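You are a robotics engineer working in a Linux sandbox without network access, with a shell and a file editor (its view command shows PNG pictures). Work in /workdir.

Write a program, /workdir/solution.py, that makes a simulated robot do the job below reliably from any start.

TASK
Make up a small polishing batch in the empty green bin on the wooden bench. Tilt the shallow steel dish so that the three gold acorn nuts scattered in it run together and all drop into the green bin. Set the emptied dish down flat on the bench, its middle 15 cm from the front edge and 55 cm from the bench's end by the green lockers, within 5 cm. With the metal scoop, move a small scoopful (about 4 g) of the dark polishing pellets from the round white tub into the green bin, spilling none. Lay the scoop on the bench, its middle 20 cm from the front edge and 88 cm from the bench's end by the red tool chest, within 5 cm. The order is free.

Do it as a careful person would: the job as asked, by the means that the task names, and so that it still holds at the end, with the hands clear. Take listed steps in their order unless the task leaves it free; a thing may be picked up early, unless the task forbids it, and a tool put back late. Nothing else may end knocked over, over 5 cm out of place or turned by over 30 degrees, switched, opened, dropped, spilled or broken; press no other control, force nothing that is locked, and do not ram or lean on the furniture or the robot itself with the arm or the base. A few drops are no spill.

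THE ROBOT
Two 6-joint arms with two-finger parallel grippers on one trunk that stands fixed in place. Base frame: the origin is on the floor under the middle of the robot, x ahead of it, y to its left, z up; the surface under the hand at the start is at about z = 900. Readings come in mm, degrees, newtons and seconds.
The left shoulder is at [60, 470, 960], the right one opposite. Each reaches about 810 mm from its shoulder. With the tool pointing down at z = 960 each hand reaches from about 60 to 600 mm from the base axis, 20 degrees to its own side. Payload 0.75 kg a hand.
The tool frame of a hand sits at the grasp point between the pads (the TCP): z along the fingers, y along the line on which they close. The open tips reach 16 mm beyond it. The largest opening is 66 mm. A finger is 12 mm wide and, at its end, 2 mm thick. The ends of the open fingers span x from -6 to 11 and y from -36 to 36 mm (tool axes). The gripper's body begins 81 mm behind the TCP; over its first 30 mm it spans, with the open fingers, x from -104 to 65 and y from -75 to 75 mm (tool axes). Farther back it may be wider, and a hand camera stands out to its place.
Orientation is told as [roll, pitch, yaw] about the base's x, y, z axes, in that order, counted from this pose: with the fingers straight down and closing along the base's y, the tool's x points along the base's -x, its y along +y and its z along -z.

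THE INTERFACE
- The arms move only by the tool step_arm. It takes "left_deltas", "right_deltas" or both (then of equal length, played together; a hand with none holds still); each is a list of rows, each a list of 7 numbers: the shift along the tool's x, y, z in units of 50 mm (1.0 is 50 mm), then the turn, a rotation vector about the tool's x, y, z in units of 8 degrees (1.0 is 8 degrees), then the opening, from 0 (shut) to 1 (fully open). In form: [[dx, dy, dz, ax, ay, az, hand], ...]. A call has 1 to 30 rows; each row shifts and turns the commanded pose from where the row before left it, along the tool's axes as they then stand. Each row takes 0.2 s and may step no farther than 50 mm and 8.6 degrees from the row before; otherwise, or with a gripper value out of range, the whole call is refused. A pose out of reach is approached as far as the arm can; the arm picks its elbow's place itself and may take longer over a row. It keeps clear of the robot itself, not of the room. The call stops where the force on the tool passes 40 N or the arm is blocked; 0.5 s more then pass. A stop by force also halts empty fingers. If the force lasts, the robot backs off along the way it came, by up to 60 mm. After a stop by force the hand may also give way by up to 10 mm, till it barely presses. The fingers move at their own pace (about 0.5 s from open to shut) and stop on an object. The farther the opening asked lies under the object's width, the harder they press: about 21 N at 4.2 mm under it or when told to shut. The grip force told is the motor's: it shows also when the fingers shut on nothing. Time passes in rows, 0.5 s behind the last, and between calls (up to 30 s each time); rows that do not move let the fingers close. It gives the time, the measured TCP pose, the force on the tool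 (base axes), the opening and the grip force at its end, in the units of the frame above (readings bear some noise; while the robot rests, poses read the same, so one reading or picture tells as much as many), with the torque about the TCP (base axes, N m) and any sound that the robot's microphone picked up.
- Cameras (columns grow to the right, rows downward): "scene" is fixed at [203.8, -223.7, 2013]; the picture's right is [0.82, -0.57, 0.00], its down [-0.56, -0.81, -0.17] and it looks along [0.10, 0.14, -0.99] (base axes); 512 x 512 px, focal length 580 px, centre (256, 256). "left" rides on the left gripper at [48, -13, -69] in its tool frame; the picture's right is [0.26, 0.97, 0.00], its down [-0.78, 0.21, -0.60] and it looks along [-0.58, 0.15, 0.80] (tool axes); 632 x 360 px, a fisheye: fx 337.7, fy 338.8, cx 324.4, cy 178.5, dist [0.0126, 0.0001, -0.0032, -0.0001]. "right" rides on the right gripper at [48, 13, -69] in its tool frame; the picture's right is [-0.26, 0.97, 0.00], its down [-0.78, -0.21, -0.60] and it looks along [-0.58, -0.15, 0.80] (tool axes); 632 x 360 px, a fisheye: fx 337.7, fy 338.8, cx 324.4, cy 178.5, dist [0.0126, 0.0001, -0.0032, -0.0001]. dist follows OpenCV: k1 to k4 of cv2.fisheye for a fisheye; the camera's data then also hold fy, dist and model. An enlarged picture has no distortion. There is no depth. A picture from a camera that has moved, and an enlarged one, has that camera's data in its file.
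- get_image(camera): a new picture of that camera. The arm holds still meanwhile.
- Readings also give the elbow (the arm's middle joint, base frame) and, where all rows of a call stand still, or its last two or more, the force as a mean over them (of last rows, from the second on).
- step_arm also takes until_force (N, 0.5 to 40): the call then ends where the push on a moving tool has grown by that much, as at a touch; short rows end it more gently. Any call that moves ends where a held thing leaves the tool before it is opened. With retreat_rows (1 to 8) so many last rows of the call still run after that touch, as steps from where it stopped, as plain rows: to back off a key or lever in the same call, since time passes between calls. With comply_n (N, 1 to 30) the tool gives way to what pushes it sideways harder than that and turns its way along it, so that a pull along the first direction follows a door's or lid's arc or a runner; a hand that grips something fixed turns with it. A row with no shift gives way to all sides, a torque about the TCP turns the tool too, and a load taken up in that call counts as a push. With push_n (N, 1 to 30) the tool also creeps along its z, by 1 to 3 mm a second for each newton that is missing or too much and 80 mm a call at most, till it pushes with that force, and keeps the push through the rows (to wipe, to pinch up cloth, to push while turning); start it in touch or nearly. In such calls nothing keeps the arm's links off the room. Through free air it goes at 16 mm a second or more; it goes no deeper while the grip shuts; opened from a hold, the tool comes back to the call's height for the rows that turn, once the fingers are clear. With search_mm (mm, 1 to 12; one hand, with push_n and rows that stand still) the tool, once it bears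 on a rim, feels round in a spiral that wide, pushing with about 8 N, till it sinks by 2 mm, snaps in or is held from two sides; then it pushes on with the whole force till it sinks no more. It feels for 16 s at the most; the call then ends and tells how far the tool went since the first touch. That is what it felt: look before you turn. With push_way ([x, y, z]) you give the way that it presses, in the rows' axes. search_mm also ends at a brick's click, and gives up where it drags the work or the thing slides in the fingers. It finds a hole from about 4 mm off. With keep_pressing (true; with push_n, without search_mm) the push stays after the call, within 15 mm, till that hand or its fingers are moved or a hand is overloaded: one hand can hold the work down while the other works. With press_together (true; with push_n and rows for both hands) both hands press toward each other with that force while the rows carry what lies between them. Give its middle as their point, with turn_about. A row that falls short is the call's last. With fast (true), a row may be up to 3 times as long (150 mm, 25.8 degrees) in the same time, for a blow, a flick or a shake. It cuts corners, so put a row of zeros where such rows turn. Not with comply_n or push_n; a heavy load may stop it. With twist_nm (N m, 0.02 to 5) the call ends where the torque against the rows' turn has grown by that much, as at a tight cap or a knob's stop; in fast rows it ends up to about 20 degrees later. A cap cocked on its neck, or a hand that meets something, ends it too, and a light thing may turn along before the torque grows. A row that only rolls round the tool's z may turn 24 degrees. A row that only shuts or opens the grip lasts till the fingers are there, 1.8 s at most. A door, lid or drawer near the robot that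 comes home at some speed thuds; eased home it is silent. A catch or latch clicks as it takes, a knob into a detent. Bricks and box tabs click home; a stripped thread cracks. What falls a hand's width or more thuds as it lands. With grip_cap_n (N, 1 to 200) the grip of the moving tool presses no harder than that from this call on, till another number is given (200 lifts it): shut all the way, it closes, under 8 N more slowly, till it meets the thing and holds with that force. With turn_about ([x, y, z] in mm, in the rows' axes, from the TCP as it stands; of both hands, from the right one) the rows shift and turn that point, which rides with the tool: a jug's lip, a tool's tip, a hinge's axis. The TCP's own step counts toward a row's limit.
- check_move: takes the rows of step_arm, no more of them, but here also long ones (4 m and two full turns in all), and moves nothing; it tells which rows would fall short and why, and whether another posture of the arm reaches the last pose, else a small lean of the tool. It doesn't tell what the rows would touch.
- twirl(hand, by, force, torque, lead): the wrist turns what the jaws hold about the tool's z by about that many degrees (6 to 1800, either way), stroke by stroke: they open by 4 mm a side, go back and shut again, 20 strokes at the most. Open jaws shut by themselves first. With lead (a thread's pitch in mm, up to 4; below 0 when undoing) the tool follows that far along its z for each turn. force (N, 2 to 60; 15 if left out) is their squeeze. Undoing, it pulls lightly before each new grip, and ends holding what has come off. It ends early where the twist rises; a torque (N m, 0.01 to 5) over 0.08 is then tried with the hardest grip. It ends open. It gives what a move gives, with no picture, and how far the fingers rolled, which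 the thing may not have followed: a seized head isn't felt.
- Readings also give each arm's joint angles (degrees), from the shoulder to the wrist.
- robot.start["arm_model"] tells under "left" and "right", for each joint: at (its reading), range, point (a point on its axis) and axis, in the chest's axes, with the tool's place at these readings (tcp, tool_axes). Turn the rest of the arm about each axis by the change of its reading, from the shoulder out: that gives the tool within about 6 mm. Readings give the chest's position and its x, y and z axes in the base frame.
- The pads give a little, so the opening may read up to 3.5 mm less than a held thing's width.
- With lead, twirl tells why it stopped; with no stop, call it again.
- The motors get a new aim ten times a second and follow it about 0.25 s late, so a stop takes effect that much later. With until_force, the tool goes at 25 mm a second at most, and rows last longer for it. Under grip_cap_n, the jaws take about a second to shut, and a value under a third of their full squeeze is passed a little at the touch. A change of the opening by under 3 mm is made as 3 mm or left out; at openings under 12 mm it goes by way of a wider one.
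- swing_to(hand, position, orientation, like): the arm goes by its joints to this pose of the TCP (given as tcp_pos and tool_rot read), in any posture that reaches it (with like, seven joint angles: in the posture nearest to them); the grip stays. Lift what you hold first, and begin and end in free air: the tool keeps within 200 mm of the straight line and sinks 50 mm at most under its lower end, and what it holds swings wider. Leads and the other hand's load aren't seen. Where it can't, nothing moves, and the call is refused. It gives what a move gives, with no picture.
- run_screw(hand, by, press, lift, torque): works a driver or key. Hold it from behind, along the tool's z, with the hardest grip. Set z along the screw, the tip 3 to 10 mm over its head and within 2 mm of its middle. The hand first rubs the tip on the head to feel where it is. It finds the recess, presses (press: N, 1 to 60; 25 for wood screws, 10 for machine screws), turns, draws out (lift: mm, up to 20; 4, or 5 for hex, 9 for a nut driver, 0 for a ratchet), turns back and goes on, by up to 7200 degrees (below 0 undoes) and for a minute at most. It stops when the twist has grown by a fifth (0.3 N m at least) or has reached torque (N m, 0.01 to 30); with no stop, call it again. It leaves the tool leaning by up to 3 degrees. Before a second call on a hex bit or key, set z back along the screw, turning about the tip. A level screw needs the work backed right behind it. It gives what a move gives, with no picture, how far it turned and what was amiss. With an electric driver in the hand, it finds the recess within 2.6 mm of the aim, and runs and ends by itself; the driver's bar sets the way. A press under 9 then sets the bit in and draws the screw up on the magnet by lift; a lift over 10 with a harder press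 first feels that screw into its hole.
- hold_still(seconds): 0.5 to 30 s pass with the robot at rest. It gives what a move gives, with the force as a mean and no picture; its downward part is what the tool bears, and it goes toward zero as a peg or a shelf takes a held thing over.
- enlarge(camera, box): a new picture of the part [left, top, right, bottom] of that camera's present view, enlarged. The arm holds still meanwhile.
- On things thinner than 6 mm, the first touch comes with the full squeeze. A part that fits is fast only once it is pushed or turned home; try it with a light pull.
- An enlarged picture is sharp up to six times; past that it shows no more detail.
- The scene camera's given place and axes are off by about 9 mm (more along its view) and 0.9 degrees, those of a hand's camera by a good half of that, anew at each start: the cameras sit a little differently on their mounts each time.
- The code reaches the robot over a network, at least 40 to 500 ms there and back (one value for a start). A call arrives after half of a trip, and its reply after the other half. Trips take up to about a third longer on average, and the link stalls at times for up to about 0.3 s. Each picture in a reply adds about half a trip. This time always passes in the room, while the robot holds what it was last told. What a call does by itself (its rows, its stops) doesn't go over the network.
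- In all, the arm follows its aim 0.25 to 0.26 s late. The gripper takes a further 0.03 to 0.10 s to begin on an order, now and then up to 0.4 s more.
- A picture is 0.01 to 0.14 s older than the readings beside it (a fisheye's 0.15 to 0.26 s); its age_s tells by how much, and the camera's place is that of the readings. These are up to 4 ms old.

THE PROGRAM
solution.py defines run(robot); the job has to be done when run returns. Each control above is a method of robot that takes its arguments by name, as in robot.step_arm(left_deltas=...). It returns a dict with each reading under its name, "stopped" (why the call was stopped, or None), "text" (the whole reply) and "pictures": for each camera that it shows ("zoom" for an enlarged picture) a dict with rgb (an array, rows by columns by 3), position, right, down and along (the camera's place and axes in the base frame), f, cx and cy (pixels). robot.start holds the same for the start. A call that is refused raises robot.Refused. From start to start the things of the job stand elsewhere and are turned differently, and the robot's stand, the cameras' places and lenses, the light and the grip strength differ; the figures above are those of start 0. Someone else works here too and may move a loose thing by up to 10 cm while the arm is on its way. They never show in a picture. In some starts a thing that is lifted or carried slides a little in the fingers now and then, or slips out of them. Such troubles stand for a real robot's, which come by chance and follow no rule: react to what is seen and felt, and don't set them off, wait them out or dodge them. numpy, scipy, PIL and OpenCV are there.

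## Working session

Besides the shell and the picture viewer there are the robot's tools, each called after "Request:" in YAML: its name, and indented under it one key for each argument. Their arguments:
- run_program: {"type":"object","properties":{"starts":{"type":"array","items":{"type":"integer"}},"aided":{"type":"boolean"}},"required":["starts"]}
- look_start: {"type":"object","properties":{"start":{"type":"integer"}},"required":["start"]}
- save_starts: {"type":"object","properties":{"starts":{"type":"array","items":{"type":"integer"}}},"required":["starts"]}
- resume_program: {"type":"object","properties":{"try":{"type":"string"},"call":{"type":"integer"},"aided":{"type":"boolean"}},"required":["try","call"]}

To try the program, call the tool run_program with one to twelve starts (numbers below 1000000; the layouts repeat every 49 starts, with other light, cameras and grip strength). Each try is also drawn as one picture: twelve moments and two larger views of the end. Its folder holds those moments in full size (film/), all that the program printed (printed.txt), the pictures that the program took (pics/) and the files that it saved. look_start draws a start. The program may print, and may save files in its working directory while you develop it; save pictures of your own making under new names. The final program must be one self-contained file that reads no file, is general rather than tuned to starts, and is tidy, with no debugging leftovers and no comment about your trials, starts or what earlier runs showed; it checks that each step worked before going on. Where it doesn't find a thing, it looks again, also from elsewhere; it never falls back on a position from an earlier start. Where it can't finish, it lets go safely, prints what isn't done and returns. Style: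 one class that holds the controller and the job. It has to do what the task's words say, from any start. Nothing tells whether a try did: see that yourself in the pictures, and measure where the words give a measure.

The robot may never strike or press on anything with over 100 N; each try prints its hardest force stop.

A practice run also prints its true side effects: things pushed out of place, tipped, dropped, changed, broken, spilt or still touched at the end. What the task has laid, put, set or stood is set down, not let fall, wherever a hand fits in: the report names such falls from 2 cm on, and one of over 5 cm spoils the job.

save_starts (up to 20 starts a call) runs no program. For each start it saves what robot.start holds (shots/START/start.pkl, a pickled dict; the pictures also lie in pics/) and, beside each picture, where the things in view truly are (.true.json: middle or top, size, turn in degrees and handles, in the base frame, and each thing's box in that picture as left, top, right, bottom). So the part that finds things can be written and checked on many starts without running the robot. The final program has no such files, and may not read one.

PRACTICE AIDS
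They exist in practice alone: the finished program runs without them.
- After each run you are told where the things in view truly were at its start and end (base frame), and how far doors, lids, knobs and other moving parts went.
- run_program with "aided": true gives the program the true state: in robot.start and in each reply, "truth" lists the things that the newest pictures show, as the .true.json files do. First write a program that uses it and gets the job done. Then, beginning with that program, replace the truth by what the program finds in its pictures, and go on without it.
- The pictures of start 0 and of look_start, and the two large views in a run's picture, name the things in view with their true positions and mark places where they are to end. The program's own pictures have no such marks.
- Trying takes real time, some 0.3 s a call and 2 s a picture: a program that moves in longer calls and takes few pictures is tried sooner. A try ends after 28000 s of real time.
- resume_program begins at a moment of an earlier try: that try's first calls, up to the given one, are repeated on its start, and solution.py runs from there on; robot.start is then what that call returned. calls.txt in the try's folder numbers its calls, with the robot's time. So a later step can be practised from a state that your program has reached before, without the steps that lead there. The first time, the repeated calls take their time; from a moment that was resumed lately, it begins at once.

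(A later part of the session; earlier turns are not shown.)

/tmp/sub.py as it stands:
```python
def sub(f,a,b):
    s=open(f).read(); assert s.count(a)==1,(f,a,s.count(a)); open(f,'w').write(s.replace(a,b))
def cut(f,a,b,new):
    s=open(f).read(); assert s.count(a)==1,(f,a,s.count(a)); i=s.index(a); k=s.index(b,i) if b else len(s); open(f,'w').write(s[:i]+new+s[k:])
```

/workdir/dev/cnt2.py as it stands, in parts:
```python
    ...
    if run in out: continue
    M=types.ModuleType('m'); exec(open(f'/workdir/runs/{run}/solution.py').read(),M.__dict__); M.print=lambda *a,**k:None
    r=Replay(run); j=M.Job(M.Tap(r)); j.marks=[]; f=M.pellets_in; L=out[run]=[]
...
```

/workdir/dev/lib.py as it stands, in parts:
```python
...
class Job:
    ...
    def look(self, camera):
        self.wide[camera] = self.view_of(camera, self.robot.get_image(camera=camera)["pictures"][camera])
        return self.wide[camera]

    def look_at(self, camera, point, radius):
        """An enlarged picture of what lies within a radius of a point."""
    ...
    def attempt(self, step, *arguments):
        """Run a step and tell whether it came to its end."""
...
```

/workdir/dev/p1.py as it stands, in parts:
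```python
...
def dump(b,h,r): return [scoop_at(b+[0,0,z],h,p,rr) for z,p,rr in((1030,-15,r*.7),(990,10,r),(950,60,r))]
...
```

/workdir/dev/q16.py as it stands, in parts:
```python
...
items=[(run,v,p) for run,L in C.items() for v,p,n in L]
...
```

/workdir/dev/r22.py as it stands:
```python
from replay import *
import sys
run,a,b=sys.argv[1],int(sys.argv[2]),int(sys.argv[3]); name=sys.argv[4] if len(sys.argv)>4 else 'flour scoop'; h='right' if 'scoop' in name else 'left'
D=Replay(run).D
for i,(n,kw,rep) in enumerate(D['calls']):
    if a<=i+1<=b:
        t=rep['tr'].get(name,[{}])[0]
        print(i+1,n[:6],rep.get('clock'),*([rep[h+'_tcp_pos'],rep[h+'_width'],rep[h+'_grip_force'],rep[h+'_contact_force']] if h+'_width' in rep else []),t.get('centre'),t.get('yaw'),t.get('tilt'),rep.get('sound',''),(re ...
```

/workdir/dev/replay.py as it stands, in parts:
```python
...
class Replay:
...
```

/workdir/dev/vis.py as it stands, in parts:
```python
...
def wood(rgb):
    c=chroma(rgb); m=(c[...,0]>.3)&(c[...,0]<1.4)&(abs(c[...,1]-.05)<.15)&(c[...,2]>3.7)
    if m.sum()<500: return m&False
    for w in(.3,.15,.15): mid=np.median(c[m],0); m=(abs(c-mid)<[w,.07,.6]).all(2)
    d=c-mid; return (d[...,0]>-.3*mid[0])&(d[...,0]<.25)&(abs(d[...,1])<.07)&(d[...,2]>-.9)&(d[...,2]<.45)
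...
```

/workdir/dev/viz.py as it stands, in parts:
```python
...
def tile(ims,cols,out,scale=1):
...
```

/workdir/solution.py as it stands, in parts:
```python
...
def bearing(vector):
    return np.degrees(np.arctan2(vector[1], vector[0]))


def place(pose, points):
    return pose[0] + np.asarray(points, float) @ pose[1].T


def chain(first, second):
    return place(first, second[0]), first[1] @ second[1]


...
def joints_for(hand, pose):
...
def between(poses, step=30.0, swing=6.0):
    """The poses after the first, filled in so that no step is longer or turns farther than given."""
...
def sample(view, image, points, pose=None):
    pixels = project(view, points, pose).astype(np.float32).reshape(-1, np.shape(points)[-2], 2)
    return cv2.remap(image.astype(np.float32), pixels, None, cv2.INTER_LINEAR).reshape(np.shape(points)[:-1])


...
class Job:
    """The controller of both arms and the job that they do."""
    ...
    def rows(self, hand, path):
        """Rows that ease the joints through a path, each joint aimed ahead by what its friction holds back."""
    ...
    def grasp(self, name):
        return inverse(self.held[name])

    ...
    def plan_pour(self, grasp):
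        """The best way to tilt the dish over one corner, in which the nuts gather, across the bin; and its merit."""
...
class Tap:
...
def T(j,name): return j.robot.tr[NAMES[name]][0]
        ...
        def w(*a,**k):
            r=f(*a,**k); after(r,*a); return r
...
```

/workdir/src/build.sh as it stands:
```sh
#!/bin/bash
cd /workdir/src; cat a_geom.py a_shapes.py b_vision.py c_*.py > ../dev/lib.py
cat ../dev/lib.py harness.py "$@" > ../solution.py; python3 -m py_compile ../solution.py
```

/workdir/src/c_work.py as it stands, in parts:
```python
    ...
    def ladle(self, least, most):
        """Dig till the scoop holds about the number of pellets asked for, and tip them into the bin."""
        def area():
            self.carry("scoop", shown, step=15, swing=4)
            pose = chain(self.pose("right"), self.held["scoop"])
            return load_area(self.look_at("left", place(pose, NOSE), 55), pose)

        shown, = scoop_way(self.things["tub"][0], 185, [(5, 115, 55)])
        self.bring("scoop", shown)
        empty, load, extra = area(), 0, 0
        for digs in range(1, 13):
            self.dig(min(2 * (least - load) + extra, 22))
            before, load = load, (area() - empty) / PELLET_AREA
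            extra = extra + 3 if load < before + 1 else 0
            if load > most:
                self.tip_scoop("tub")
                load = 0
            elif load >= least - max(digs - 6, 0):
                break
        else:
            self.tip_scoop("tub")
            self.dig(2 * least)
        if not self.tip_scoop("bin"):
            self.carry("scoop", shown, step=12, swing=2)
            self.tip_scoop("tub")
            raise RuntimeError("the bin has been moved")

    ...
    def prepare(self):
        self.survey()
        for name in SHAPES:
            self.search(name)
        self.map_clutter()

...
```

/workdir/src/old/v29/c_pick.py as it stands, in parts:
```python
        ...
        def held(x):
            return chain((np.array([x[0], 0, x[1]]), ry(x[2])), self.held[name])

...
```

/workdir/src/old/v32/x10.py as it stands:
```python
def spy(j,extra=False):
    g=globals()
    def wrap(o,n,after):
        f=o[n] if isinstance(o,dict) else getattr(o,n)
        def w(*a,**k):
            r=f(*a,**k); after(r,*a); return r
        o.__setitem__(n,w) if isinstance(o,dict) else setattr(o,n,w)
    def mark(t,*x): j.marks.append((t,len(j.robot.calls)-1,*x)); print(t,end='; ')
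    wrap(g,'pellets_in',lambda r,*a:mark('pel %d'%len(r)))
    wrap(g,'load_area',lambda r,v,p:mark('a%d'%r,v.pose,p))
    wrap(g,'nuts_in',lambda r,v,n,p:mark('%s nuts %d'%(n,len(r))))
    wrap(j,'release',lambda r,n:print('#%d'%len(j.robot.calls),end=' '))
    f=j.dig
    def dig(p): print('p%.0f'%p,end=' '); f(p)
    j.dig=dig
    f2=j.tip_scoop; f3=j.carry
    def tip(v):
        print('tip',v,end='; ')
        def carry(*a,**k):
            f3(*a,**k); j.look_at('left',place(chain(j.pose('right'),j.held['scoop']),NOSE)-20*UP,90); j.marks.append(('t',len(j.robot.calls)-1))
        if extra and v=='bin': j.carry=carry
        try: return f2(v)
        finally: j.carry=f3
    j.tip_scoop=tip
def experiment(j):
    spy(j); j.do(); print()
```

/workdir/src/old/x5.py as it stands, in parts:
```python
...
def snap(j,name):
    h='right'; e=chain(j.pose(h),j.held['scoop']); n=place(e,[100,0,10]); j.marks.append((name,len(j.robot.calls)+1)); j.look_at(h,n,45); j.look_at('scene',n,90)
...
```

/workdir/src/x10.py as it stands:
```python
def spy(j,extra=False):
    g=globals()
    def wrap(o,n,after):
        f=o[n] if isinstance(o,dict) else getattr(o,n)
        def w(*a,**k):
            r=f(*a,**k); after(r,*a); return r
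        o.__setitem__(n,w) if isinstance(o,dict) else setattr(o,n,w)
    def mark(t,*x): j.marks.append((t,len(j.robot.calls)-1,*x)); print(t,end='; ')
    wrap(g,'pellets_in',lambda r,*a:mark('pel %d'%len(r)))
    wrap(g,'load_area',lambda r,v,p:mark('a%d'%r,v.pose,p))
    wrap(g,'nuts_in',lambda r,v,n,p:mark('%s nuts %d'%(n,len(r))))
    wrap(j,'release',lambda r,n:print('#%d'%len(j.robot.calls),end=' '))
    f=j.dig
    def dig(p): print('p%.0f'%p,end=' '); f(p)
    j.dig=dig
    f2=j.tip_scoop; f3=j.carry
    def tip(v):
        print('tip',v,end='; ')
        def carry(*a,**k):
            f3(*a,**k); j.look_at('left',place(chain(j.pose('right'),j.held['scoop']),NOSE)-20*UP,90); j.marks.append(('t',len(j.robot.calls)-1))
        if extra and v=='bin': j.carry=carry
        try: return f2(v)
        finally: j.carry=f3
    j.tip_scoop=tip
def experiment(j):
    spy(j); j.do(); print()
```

```bash
cd /workdir/dev; cat > q20.py <<'E'
import pickle,glob,os,sys,numpy as np
for pat in sys.argv[1:]:
  for p in sorted(glob.glob('/workdir/runs/'+pat+'/log.pkl')):
    try: D=pickle.load(open(p,'rb'))
    except Exception as e: continue
    C=D['calls']; 
    for i,c in enumerate(C):
        tr=c[2].get('tr',{}) if len(c)>2 and isinstance(c[2],dict) else {}
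        d=tr.get('parts dish')
        if d and d[0].get('tilt',0)>105 and 'finished bin' in tr and c[0]=='step_arm':
            b0=[x[2]['tr']['finished bin'][0] for x in C[:i] if 'finished bin' in x[2]['tr']][-1]; b1=tr['finished bin'][0]
            dd=np.array(b1['centre'][:2])-b0['centre'][:2]
            print(p.split('/')[3],'dish yaw',d[0]['yaw'],'rel',np.array(d[0]['centre'])-b0['centre'],'bin yaw',b0['yaw']%180,'moved',dd,round(np.hypot(*dd)),round(b1['yaw']-b0['yaw'])); break
    del D,C
E
python3 q20.py '02[4-9]*' '03[03]*'
```

```text
026_start0 dish yaw -58.0 rel [ -4. -24. 124.] bin yaw 90.0 moved [  1. -13.] 13 5
026_start9 dish yaw -69.0 rel [ -8. -28. 127.] bin yaw 98.0 moved [-13.  -5.] 14 0
029_start16 dish yaw -46.0 rel [  2. -24. 121.] bin yaw 95.0 moved [1. 0.] 1 0
029_start24 dish yaw -53.0 rel [  2. -20. 128.] bin yaw 94.0 moved [-7. -4.] 8 0
029_start33 dish yaw -69.0 rel [ -4. -24. 130.] bin yaw 90.0 moved [-4. -4.] 6 -1
029_start7 dish yaw -59.0 rel [ -4. -23. 129.] bin yaw 90.0 moved [-3. -2.] 4 0
030_start16 dish yaw -54.0 rel [ -7.   2. 124.] bin yaw 95.0 moved [ 0. -6.] 6 -1
030_start2 dish yaw -38.0 rel [ -8.   1. 125.] bin yaw 103.0 moved [ 0. -3.] 3 -2
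030_start21 dish yaw -69.0 rel [ -7.   1. 130.] bin yaw 90.0 moved [-1.  2.] 2 0
030_start33 dish yaw -39.0 rel [ -9.   1. 124.] bin yaw 90.0 moved [  0. -10.] 10 4
030_start34 dish yaw -38.0 rel [-10.   3. 125.] bin yaw 88.0 moved [-1. -9.] 9 5
030_start39 dish yaw -78.0 rel [ -9.   3. 126.] bin yaw 90.0 moved [ 0. -8.] 8 2
030_start48 dish yaw -40.0 rel [ -8.   6. 129.] bin yaw 90.0 moved [ -4. -16.] 16 -3
030_start6 dish yaw -29.0 rel [-11.  -4. 124.] bin yaw 90.0 moved [ 0. -7.] 7 2
033_start1 dish yaw -38.0 rel [-13.   1. 123.] bin yaw 91.0 moved [-5. -5.] 7 3
033_start10 dish yaw -39.0 rel [-10.   2. 126.] bin yaw 90.0 moved [ -8. -25.] 26 8
033_start12 dish yaw -49.0 rel [-11.   2. 122.] bin yaw 90.0 moved [-1.  4.] 4 0
033_start18 dish yaw -39.0 rel [-12.   1. 128.] bin yaw 90.0 moved [-1. -3.] 3 3
033_start2 dish yaw -39.0 rel [ -9.  -4. 121.] bin yaw 103.0 moved [ 2. -9.] 9 1
033_start28 dish yaw -68.0 rel [ -6.   8. 129.] bin yaw 84.0 moved [ -5. -12.] 13 5
033_start3 dish yaw -48.0 rel [ -9.   5. 124.] bin yaw 95.0 moved [-23. -12.] 26 5
033_start48 dish yaw -37.0 rel [-14.   2. 126.] bin yaw 90.0 moved [-29. -29.] 41 2
033_start5 dish yaw -39.0 rel [ -9.   1. 126.] bin yaw 93.0 moved [-2.  2.] 3 0
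033_start6 dish yaw -28.0 rel [-10.  -3. 128.] bin yaw 90.0 moved [ -3. -10.] 10 0
033_start7 dish yaw -36.0 rel [-10.   3. 126.] bin yaw 90.0 moved [0. 2.] 2 -1
033_start8 dish yaw -35.0 rel [-12.   0. 121.] bin yaw 102.0 moved [-20. -17.] 26 -1
```

```bash
cd /workdir/dev; cat replay.py; cat > st.py <<'E'
# dump the job's state after a call of a run as an experiment prefix: st.py run call
import sys,types,pickle,base64,zlib,numpy as np
from replay import Replay
run,b=sys.argv[1],int(sys.argv[2])
M=types.ModuleType('m'); exec(open(f'/workdir/runs/{run}/solution.py').read(),M.__dict__)
r=Replay(run); j=M.Job(M.Tap(r)); j.marks=[]; M.print=lambda *x,**k:None
class Done(BaseException): pass
old=r.__class__.__getattr__; snap={}
def ga(s,n):
    if s.i>=b: raise Done
    f=old(s,n)
    def g(**k):
        rep=f(**k); snap['lead']={h:v.copy() for h,v in j.lead.items()}; return rep
    return g
r.__class__.__getattr__=ga
try: M.experiment(j)
except Done: pass
S={k:getattr(j,k) for k in('zero','mount','wood','things','held','front','ends','jaws')}; S['lead']=snap['lead']
def L(x):
    if isinstance(x,dict): return '{'+','.join('%r:%s'%(k,L(v)) for k,v in x.items())+'}'
    if isinstance(x,tuple): return '('+','.join(map(L,x))+')'
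    if isinstance(x,np.ndarray): return 'np.array(%r)'%x.tolist()
    return repr(float(x))
open('/workdir/src/state.py','w').write('STATE='+L(S)+'\n')
E
python3 st.py 033_start48 160; cd ../src; cat > x13.py <<'E'
def experiment(j):
    j.__dict__.update(STATE); j.clearance=lambda *a:100
    _,way=j.plan_pour(j.grasp('dish'))
    print([round(bearing(w[1][:,2])) for w in way])
    last=None
    for k,p in enumerate(between(way[2:],25,1.5)):
        j.robot.calls.clear(); j.now=j.robot.step_arm(left_deltas=j.rows('left',[joints_for('left',chain(p,j.grasp('dish')))]))
        t=j.robot.tr; s=str([np.int32(x['centre']).tolist() for x in t['tarnished acorn nut']])
        print(k,T(j,'dish')['tilt'],np.int32(T(j,'bin')['centre'][:2]),s,j.now.get('sound') or '')
E
./build.sh state.py x13.py
```

```text
from lib import *
import pickle
np.set_printoptions(precision=1, suppress=True, linewidth=220)
from viz import tile
class Replay:
    class Refused(Exception): pass
    def __init__(s,run):
        s.D=pickle.load(open(f'/workdir/runs/{run}/log.pkl','rb')); s.start=s.D['start']; s.calls=s.D['calls']; s.i=0
    def __getattr__(s,n):
        def f(**kw):
            c=s.calls[s.i]; s.i+=1; assert c[0]==n,(c[0],n,s.i); return c[2]
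        return f
def views(run):
    """all pictures of a run as views under its final calibration"""
    r=Replay(run); j=Job(r); j.__dict__.update({k:v for k,v in r.D['state'].items() if v is not None}); out=[]
    for i,(n,kw,rep) in enumerate(r.calls):
        if 'left_tcp_pos' in rep: j.now=rep
        if n in('get_image','enlarge'):
            p=list(rep['pictures'].values())[0]; v=j.view_of(kw['camera'],p); v.rgb=p['rgb']; v.i=i+1; v.now=j.now; v.tr=rep['tr']; v.zoom=n=='enlarge'; v.tool={h:j.pose(h) for h in SHOULDER}; out.append(v)
    return j,out,r.D
def drawn(v,items,scale=1,parts=FACES):
    im=cv2.resize(v.rgb,None,fx=scale,fy=scale,interpolation=cv2.INTER_CUBIC)
    for name,pose in items:
        for u in contour(v,parts[name],pose,2.)[0]: cv2.circle(im,tuple(np.round((u+.5)*scale*8-4).astype(int)),7,(255,0,255),-1,cv2.LINE_AA,3)
    return im
```

Request:
resume_program:
  try: "033_start48"
  call: 160
  aided: true

```text
start 48: the program ran to its end; ended at 307 s after 21 calls; force stops 0; side effects: parts dish tipped; parts dish is still touched; parts dish doesn't lie flat; picture: runs/034_start48/film.png
truly, at the start (base frame, mm): parts dish middle [470.0, 250.0, 912.0], turned 0.0 degrees; finished bin middle [470.0, 80.0, 930.0], turned 90.0 degrees; tarnished acorn nut middle [440.0, 270.0, 919.0], turned 0.0 degrees; tarnished acorn nut middle [470.0, 225.0, 919.0], turned 0.0 degrees; tarnished acorn nut middle [500.0, 270.0, 919.0], turned 0.0 degrees; main bench top top [730.0, -150.0, 900.0], turned -90.0 degrees; flour scoop middle [438.0, -337.0, 921.0], turned 41.0 degrees; tub of tumbling media middle [405.0, -88.0, 940.0], turned -93.0 degrees; idle screw middle [649.0, -300.0, 970.0], turned to 0.0 degrees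 (shut 0.0, open 180.0); bearing drawer middle [490.0, -394.0, 767.0], slid to 0.0 (shut 0.0, open 304.0); used spark plug middle [690.0, 470.0, 944.0], turned 0.0 degrees; sooty spark plug middle [690.0, 430.0, 944.0], turned 0.0 degrees; new spark plug middle [690.0, 510.0, 944.0], turned 0.0 degrees; relay drawer middle [490.0, 583.0, 767.0], slid to 0.0 (shut 0.0, open 304.0)
truly, at the end (base frame, mm): parts dish middle [455.0, 82.0, 1061.0], turned -26.0 degrees; finished bin middle [469.0, 56.0, 930.0], turned 95.0 degrees; tarnished acorn nut middle [411.0, 29.0, 919.0], turned 38.0 degrees; tarnished acorn nut middle [440.0, 72.0, 919.0], turned 62.0 degrees; tarnished acorn nut middle [442.0, 43.0, 918.0], turned 98.0 degrees; main bench top top [730.0, -150.0, 900.0], turned -90.0 degrees; flour scoop middle [527.0, -308.0, 921.0], turned -150.0 degrees; tub of tumbling media middle [405.0, -89.0, 940.0], turned -93.0 degrees; idle screw middle [649.0, -300.0, 970.0], turned to 0.0 degrees (shut 0.0, open 180.0); fitted spark plug middle [700.0, -15.0, 1001.0], turned -90.0 degrees; carburettor top middle [700.0, -300.0, 1025.0], turned -90.0 degrees; cylinder head middle [688.0, -50.0, 947.0], turned -90.0 degrees; fuse drawer middle [490.0, 94.0, 767.0], slid to 0.0 (shut 0.0, open 304.0); carburettor middle [706.0, -300.0, 957.0], turned -90.0 degrees; choke knob middle [728.0, -338.0, 998.0], slid to -0.0 (shut 0.0, open 15.0); flat lamp battery middle [690.0, 180.0, 911.0], turned -90.0 degrees
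truly, parts that move: idle screw turns from 0 (shut) to 180 (open) degrees: 0 at the start, 0 to 0 on the way, 0 at the end; bearing drawer slides from 0 (shut) to 304 (open) mm: 0 at the start, 0 to 0 on the way, 0 at the end; relay drawer slides from 0 (shut) to 304 (open) mm: 0 at the start, 0 to 0 on the way, 0 at the end; choke knob slides from 0 (shut) to 15 (open) mm: -0 at the start, -0 to -0 on the way, -0 at the end; fuse drawer slides from 0 (shut) to 304 (open) mm: 0 at the start, 0 to 0 on the way, 0 at the end; supply switch turns from 0 (shut) to 50 (open) degrees: -0 at the start, -0 to -0 on the way, -0 at the end; voltage dial turns from 0 (shut) to 180 (open) degrees: 0 at the start, 0 to 0 on the way, 0 at the end
[0, -91, -96, -102]
0 91 [470  80] [[440, 127, 1020], [455, 126, 994], [482, 122, 1011]] 
1 92 [470  80] [[441, 122, 1021], [456, 121, 995], [483, 117, 1012]] 
2 94 [470  80] [[441, 121, 1017], [456, 121, 991], [483, 116, 1007]] 
3 93 [470  80] [[435, 121, 1021], [451, 121, 996], [477, 117, 1012]] 
4 95 [470  80] [[438, 117, 1018], [453, 118, 992], [479, 113, 1009]] 
5 96 [470  80] [[435, 117, 1018], [450, 118, 992], [477, 113, 1009]] 
6 98 [470  80] [[438, 115, 1014], [453, 117, 988], [480, 111, 1004]] 
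7 99 [470  80] [[435, 115, 1018], [451, 118, 993], [477, 112, 1010]] 
8 101 [470  80] [[437, 112, 1014], [452, 115, 989], [479, 108, 1005]] 
9 102 [468  56] [[414, 42, 933], [435, 61, 926], [451, 35, 921]] 
10 103 [469  56] [[411, 29, 919], [440, 72, 919], [442, 43, 918]] 
11 105 [469  56] [[411, 29, 919], [440, 72, 919], [442, 43, 918]] 
12 107 [469  56] [[411, 29, 919], [440, 72, 919], [442, 43, 918]] 
13 108 [469  56] [[411, 29, 919], [440, 72, 919], [442, 43, 918]] 
14 110 [469  56] [[411, 29, 919], [440, 72, 919], [442, 43, 918]] 
15 111 [469  56] [[411, 29, 919], [440, 72, 919], [442, 43, 918]] 
16 112 [469  56] [[411, 29, 919], [440, 72, 919], [442, 43, 918]] 
17 113 [469  56] [[411, 29, 919], [440, 72, 919], [442, 43, 918]] 
18 115 [469  56] [[411, 29, 919], [440, 72, 919], [442, 43, 918]] 
19 117 [469  56] [[411, 29, 919], [440, 72, 919], [442, 43, 918]] 
20 117 [469  56] [[411, 29, 919], [440, 72, 919], [442, 43, 918]]
```

```bash
cd /workdir/dev; cat > q21.py <<'E'
# collect load views of runs: (run, mark index) -> view, pose
import sys,types,pickle,glob,os,numpy as np
from replay import Replay
out=pickle.load(open('load.pkl','rb')) if os.path.exists('load.pkl') else {}
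for pat in sys.argv[1:]:
  for run in sorted(os.path.basename(p) for p in glob.glob('/workdir/runs/'+pat)):
    if run in out: continue
    M=types.ModuleType('m'); exec(open(f'/workdir/runs/{run}/solution.py').read(),M.__dict__); M.print=lambda *a,**k:None
    r=Replay(run); j=M.Job(M.Tap(r)); j.marks=[]; f=M.load_area; g=M.pellets_in; L=out[run]=[]
    def la(v,p):
        res=f(v,p); w=types.SimpleNamespace(**{k:x for k,x in v.__dict__.items() if k!='tone'}); w.wood=j.wood['left']; w.tub=j.things['tub']; L.append(('a',w,p,res)); return res
    def pin(v,p):
        res=g(v,p); L.append(('n',len(res))); return res
    M.load_area=la; M.pellets_in=pin
    def stop(): raise KeyboardInterrupt
    j.add_nuts=stop
    try: M.experiment(j)
    except (KeyboardInterrupt,RuntimeError): pass
pickle.dump(out,open('load.pkl','wb'))
E
time python3 q21.py '033*' '032*'; cat > q22.py <<'E'
from replay import *
import sys
C=pickle.load(open('load.pkl','rb')); ims=[]
for run in sys.argv[1:]:
  for e in C[run]:
    if e[0]=='n':
        if ims: cv2.putText(ims[-1],'n=%d'%e[1],(5,250),0,.8,(255,0,255),2)
        continue
    _,v,pose,a=e
    steps = np.stack(np.meshgrid(*[np.arange(-45, 45, 0.35)] * 2), -1); grid = place(pose, [108, 0, 18]) + steps @ v.pose[1][:, :2].T
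    im=np.uint8(np.dstack([sample(v,v.rgb[...,k],grid) for k in range(3)])); cv2.circle(im,(128,128),80,(0,255,255),1)
    cv2.putText(im,'%s %d'%(run[9:],a),(5,20),0,.7,(255,255,0),2); ims.append(im)
tile(ims,7,'m.png',1)
E
rm -f m.png; python3 q22.py 033_start8 033_start28 033_start12 033_start18
```

```text
real	2m41.136s
user	2m41.075s
sys	0m6.923s
```

View /workdir/dev/m.png

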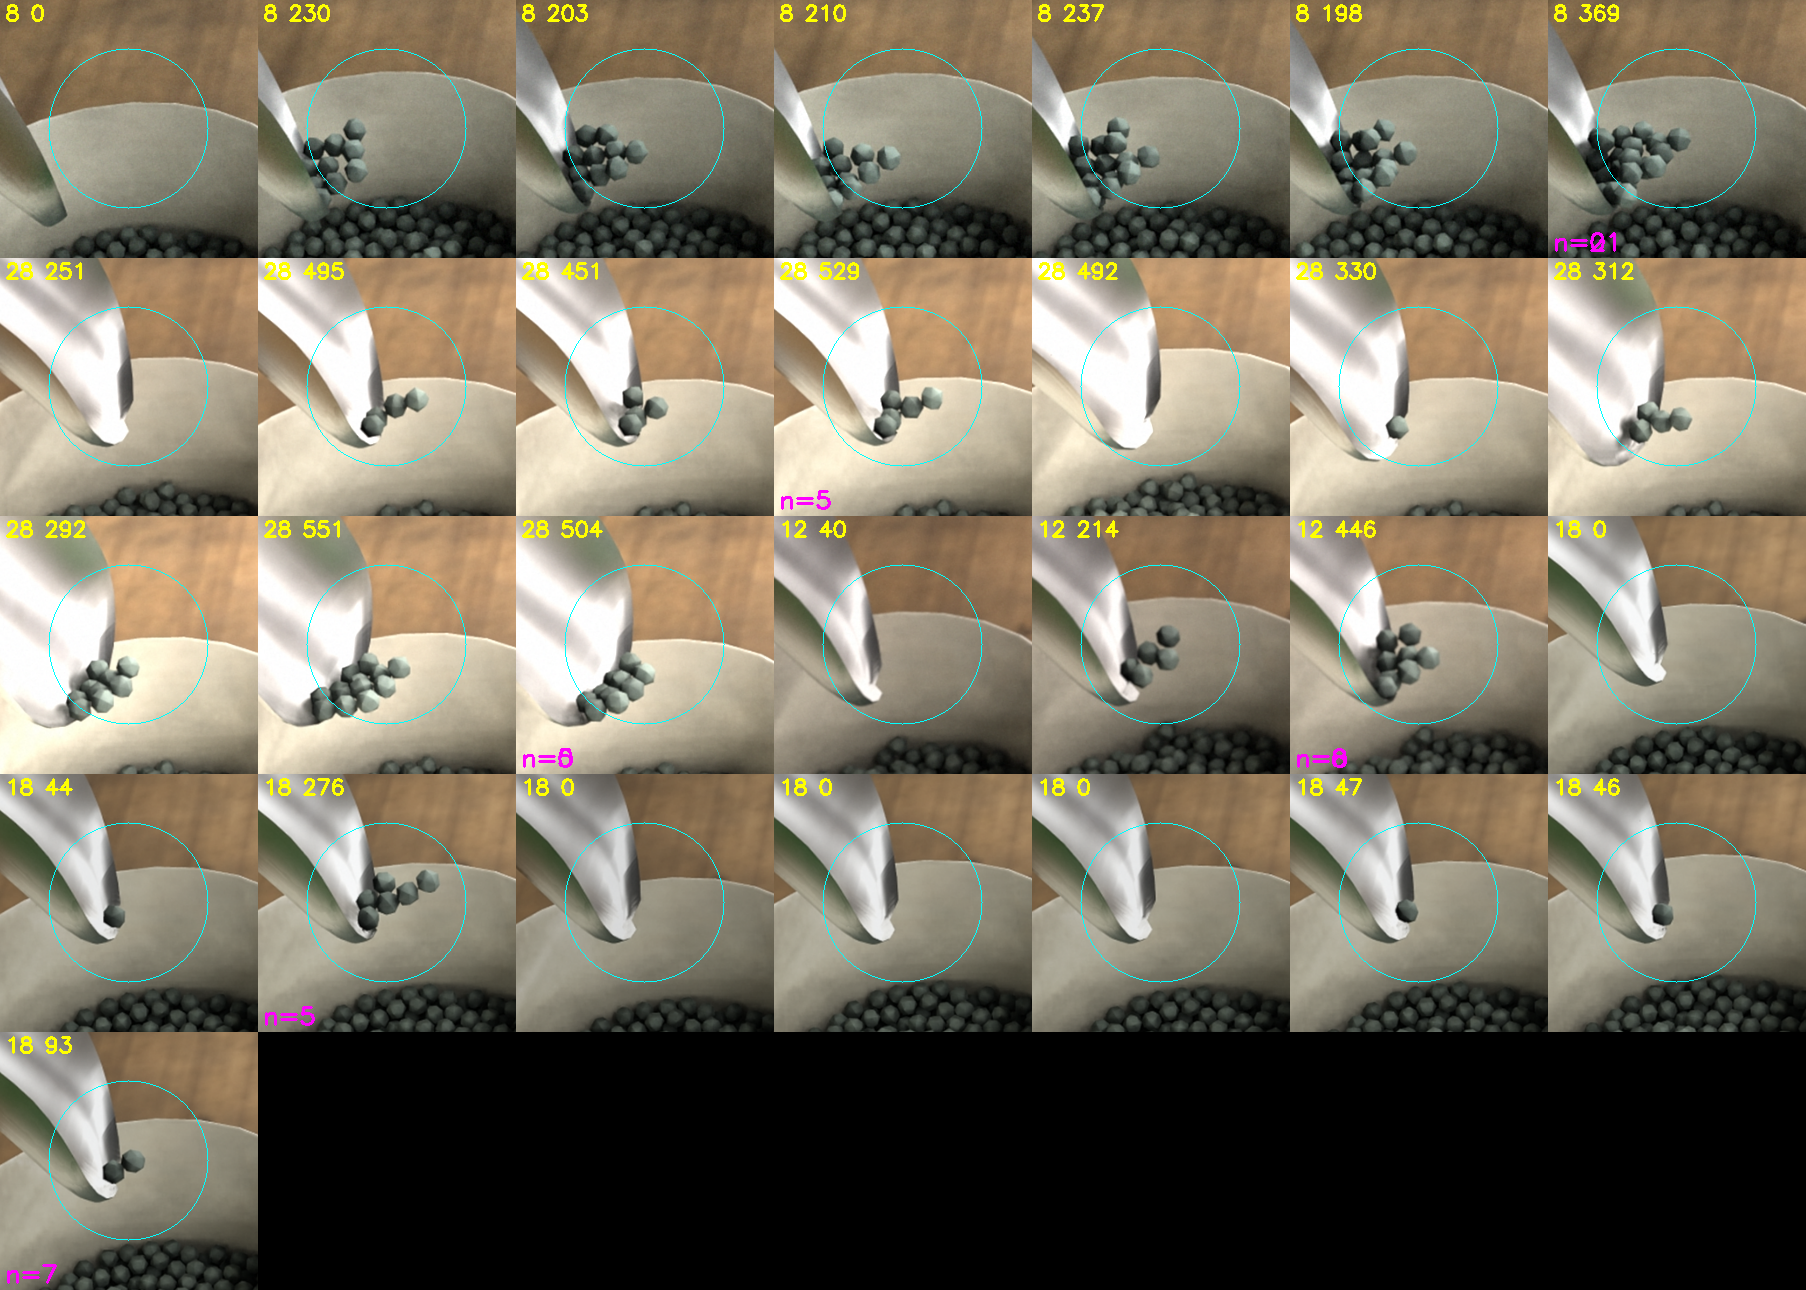

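```bash
cd /workdir/dev; cat > q23.py <<'E'
# estimated against true pose of the held scoop at the load pictures
from replay import *
import sys,glob,os
for pat in sys.argv[1:]:
  for run in sorted(os.path.basename(p) for p in glob.glob('/workdir/runs/'+pat)):
    D=Replay(run).D; out=[]
    for m in D['marks']:
        if m[0][0]=='a':
            c=D['calls'][m[1]-1][2]; t=c['tr'].get('flour scoop'); p=m[3]
            if not t: out.append('?'); continue
            t=t[0]; e=np.array(t['centre'])-place(p,[0,0,21])
            out.append('%s y%d t%d w%.1f'%(np.int32(e@p[1]),(t['yaw']-bearing(p[1][:,0])+180)%360-180,t['tilt']-np.degrees(np.arccos(p[1][2,2])),c['right_width']))
    print(run,' | '.join(out[:2]+out[2:][-1:]))
E
python3 q23.py '033*' '032*'; python3 r22.py 033_start8 50 75
```

```text
033_start1 [-1  1 -4] y179 t0 w1.8 | [-1  1 -3] y179 t0 w1.8 | [ -1   0 -11] y179 t0 w1.8
033_start10 [ 0  2 -1] y178 t0 w2.0 | [ 0  3 -2] y179 t0 w2.0
033_start12 [-1  0 -7] y-179 t0 w2.0 | [-1  0 -7] y179 t0 w2.0 | [-1  0 -6] y-179 t0 w2.0
033_start18 [ 0  4 -1] y179 t0 w1.8 | [-1  4 -1] y179 t0 w1.8 | [-1  5  0] y-179 t0 w1.8
033_start2 [ 1  3 -1] y178 t0 w1.9 | [ 1  2 -3] y179 t0 w1.9 | [ 1  2 -7] y178 t0 w1.9
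033_start28 [ 0 -2 -3] y179 t1 w1.8 | [ 0 -2 -6] y179 t0 w1.8 | [  0   0 -21] y-179 t4 w1.8
033_start3 [2 0 7] y-178 t0 w1.8 | [2 0 7] y-178 t1 w1.8 | [2 0 7] y-178 t1 w1.8
033_start48 [-5  1 -6] y179 t0 w1.7 | [-5  1 -9] y179 t0 w1.7 | [-5  1 -9] y178 t0 w1.7
033_start5 [ 0 -2 -1] y-179 t1 w1.9 | [ 1 -2 -1] y-178 t0 w1.9 | [ 0 -2 -2] y-179 t0 w1.9
033_start6 [0 0 0] y-179 t0 w1.8 | [1 0 0] y179 t0 w1.8 | [0 1 0] y-179 t0 w1.8
033_start7 [-1  5  5] y177 t0 w1.8 | [-1  5  2] y178 t0 w1.8 | [-1  6 -9] y178 t0 w1.8
033_start8 [ -3  -6 -31] y-179 t2 w1.9 | [ -3  -4 -29] y-179 t0 w1.9 | [ -3  -2 -28] y-179 t0 w1.9
032_start0 [-2  1 -1] y179 t0 w1.9 | [-2  1 -1] y179 t0 w1.9 | [-1  1 -2] y179 t0 w1.9
032_start11 [ 0  0 -9] y179 t0 w1.8 | [  0   0 -15] y-179 t1 w1.8 | [  0   0 -14] y-179 t1 w1.8
032_start18 [0 5 0] y179 t0 w1.8 | [ 0  5 -2] y-179 t0 w1.8 | [ 0  6 -7] y179 t0 w1.8
032_start2 [1 5 4] y178 t1 w1.9 | [1 5 2] y178 t0 w1.9 | [0 6 1] y178 t0 w1.9
032_start21 [ 1  0 -2] y-179 t1 w2.0 | [ 1 -1 -2] y-178 t1 w2.0 | [ 1  0 -8] y-178 t3 w2.0
032_start28 
032_start34 [-1 -6 -6] y179 t0 w2.2 | [-2 -7 -7] y179 t0 w2.2 | [-2 -5 -6] y179 t0 w2.2
032_start6 [ 0  0 -1] y-179 t0 w1.8 | [0 0 0] y179 t0 w1.8 | [ 0  1 -1] y-179 t0 w1.8
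50 step_a 75.5 [180.6, -630.9, 1229.5] 23.4 0.1 [1.8, -0.2, -5.8] [417.0, -442.0, 921.0] 121.0 0  
51 step_a 81.8 [416.6, -436.0, 1111.0] 23.4 0.0 [-8.6, -0.7, -3.9] [417.0, -442.0, 921.0] 121.0 0  
52 step_a 83.7 [406.0, -427.3, 1014.2] 23.4 0.0 [4.0, 2.4, 3.0] [417.0, -442.0, 921.0] 121.0 0  
53 get_im None [417.0, -442.0, 921.0] 121.0 0  
54 step_a 85.8 [388.3, -432.2, 974.8] 23.4 0.1 [7.8, -0.9, 5.0] [417.0, -442.0, 921.0] 121.0 0  
55 get_im None [417.0, -442.0, 921.0] 121.0 0  
56 get_im None [417.0, -442.0, 921.0] 121.0 0  
57 step_a 87.9 [387.3, -429.7, 961.3] 23.4 0.1 [1.8, 0.6, 7.3] [417.0, -442.0, 921.0] 121.0 0  
58 step_a 89.3 [386.2, -434.6, 945.8] 23.4 0.0 [2.1, 0.6, 6.6] [417.0, -442.0, 921.0] 121.0 0  
59 step_a 90.8 [383.9, -430.4, 935.4] 23.4 0.0 [4.3, -0.2, 6.8] [417.0, -442.0, 921.0] 121.0 0  
60 step_a 92.0 [384.0, -430.3, 934.9] 1.9 32.9 [5.8, -0.8, 11.4] [415.0, -439.0, 921.0] 121.0 0  
61 get_im None [415.0, -439.0, 921.0] 121.0 0  
62 step_a 93.8 [385.3, -432.6, 949.0] 1.9 33.4 [-13.5, -2.0, -5.2] [416.0, -442.0, 934.0] 122.0 2  
63 step_a 95.7 [385.8, -430.6, 1031.3] 1.9 32.7 [0.9, 1.4, -10.3] [410.0, -443.0, 995.0] 121.0 25  
64 step_a 102.3 [463.6, -169.5, 1177.0] 1.9 33.1 [-9.5, -11.5, -8.2] [482.0, -182.0, 1134.0] -35.0 62  
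65 step_a 104.4 [465.1, -111.4, 1139.1] 1.9 33.1 [-9.9, -12.2, -6.0] [490.0, -132.0, 1103.0] 6.0 58  
66 step_a 105.6 [467.8, -112.9, 1138.5] 1.9 32.5 [-8.8, -10.4, -5.6] [492.0, -134.0, 1101.0] 5.0 57  
67 enlarg None [492.0, -134.0, 1101.0] 5.0 57  
68 step_a 108.1 [482.0, -145.3, 1133.6] 1.9 33.0 [-13.2, -19.5, -11.6] [487.0, -174.0, 1101.0] -30.0 57  
69 get_im None [487.0, -174.0, 1101.0] -30.0 57  
70 get_im None [487.0, -174.0, 1101.0] -30.0 57  
71 step_a 110.8 [444.0, -126.7, 1083.8] 1.9 32.8 [2.3, 1.9, 3.8] [462.0, -158.0, 1066.0] -29.0 79  
72 step_a 112.0 [447.4, -127.5, 1067.2] 1.9 33.1 [-0.6, 3.7, 4.9] [466.0, -158.0, 1050.0] -30.0 79  
73 step_a 117.3 [494.8, -148.4, 1034.5] 1.9 33.3 [-14.2, -14.5, -3.1] [496.0, -174.0, 1000.0] -29.0 45  
74 step_a 122.1 [481.9, -147.1, 1133.1] 1.9 33.1 [-13.6, -20.8, -11.2] [485.0, -176.0, 1101.0] -30.0 55  
75 step_a 125.0 [468.9, -110.1, 1125.2] 1.9 32.8 [11.4, 18.0, 3.9] [491.0, -133.0, 1089.0] 6.0 55  
```

```bash
cd /workdir/src; cat > /tmp/e2.py <<'E'
import sys; sys.path.insert(0,'/tmp')
from sub import *
sub('c_work.py','[(5, 115, 55)])','[(5, 132, 55)])')
E
python3 /tmp/e2.py; cat > x14.py <<'E'
def experiment(j):
    spy(j); g=globals(); la=g['load_area']; tk=j.take
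    def extra(tag):
        j.look('right'); j.marks.append((tag,len(j.robot.calls)-1,j.held['scoop']))
    def load(v,p):
        r=la(v,p); extra('R'); j.look_at('left',p[0],140); return r
    def take(n,gr):
        tk(n,gr); extra('T')
    g['load_area']=load; j.take=take
    j.prepare(); j.attempt(j.add_pellets); print()
E
./build.sh x10.py x14.py
```

```text
(no output)
```

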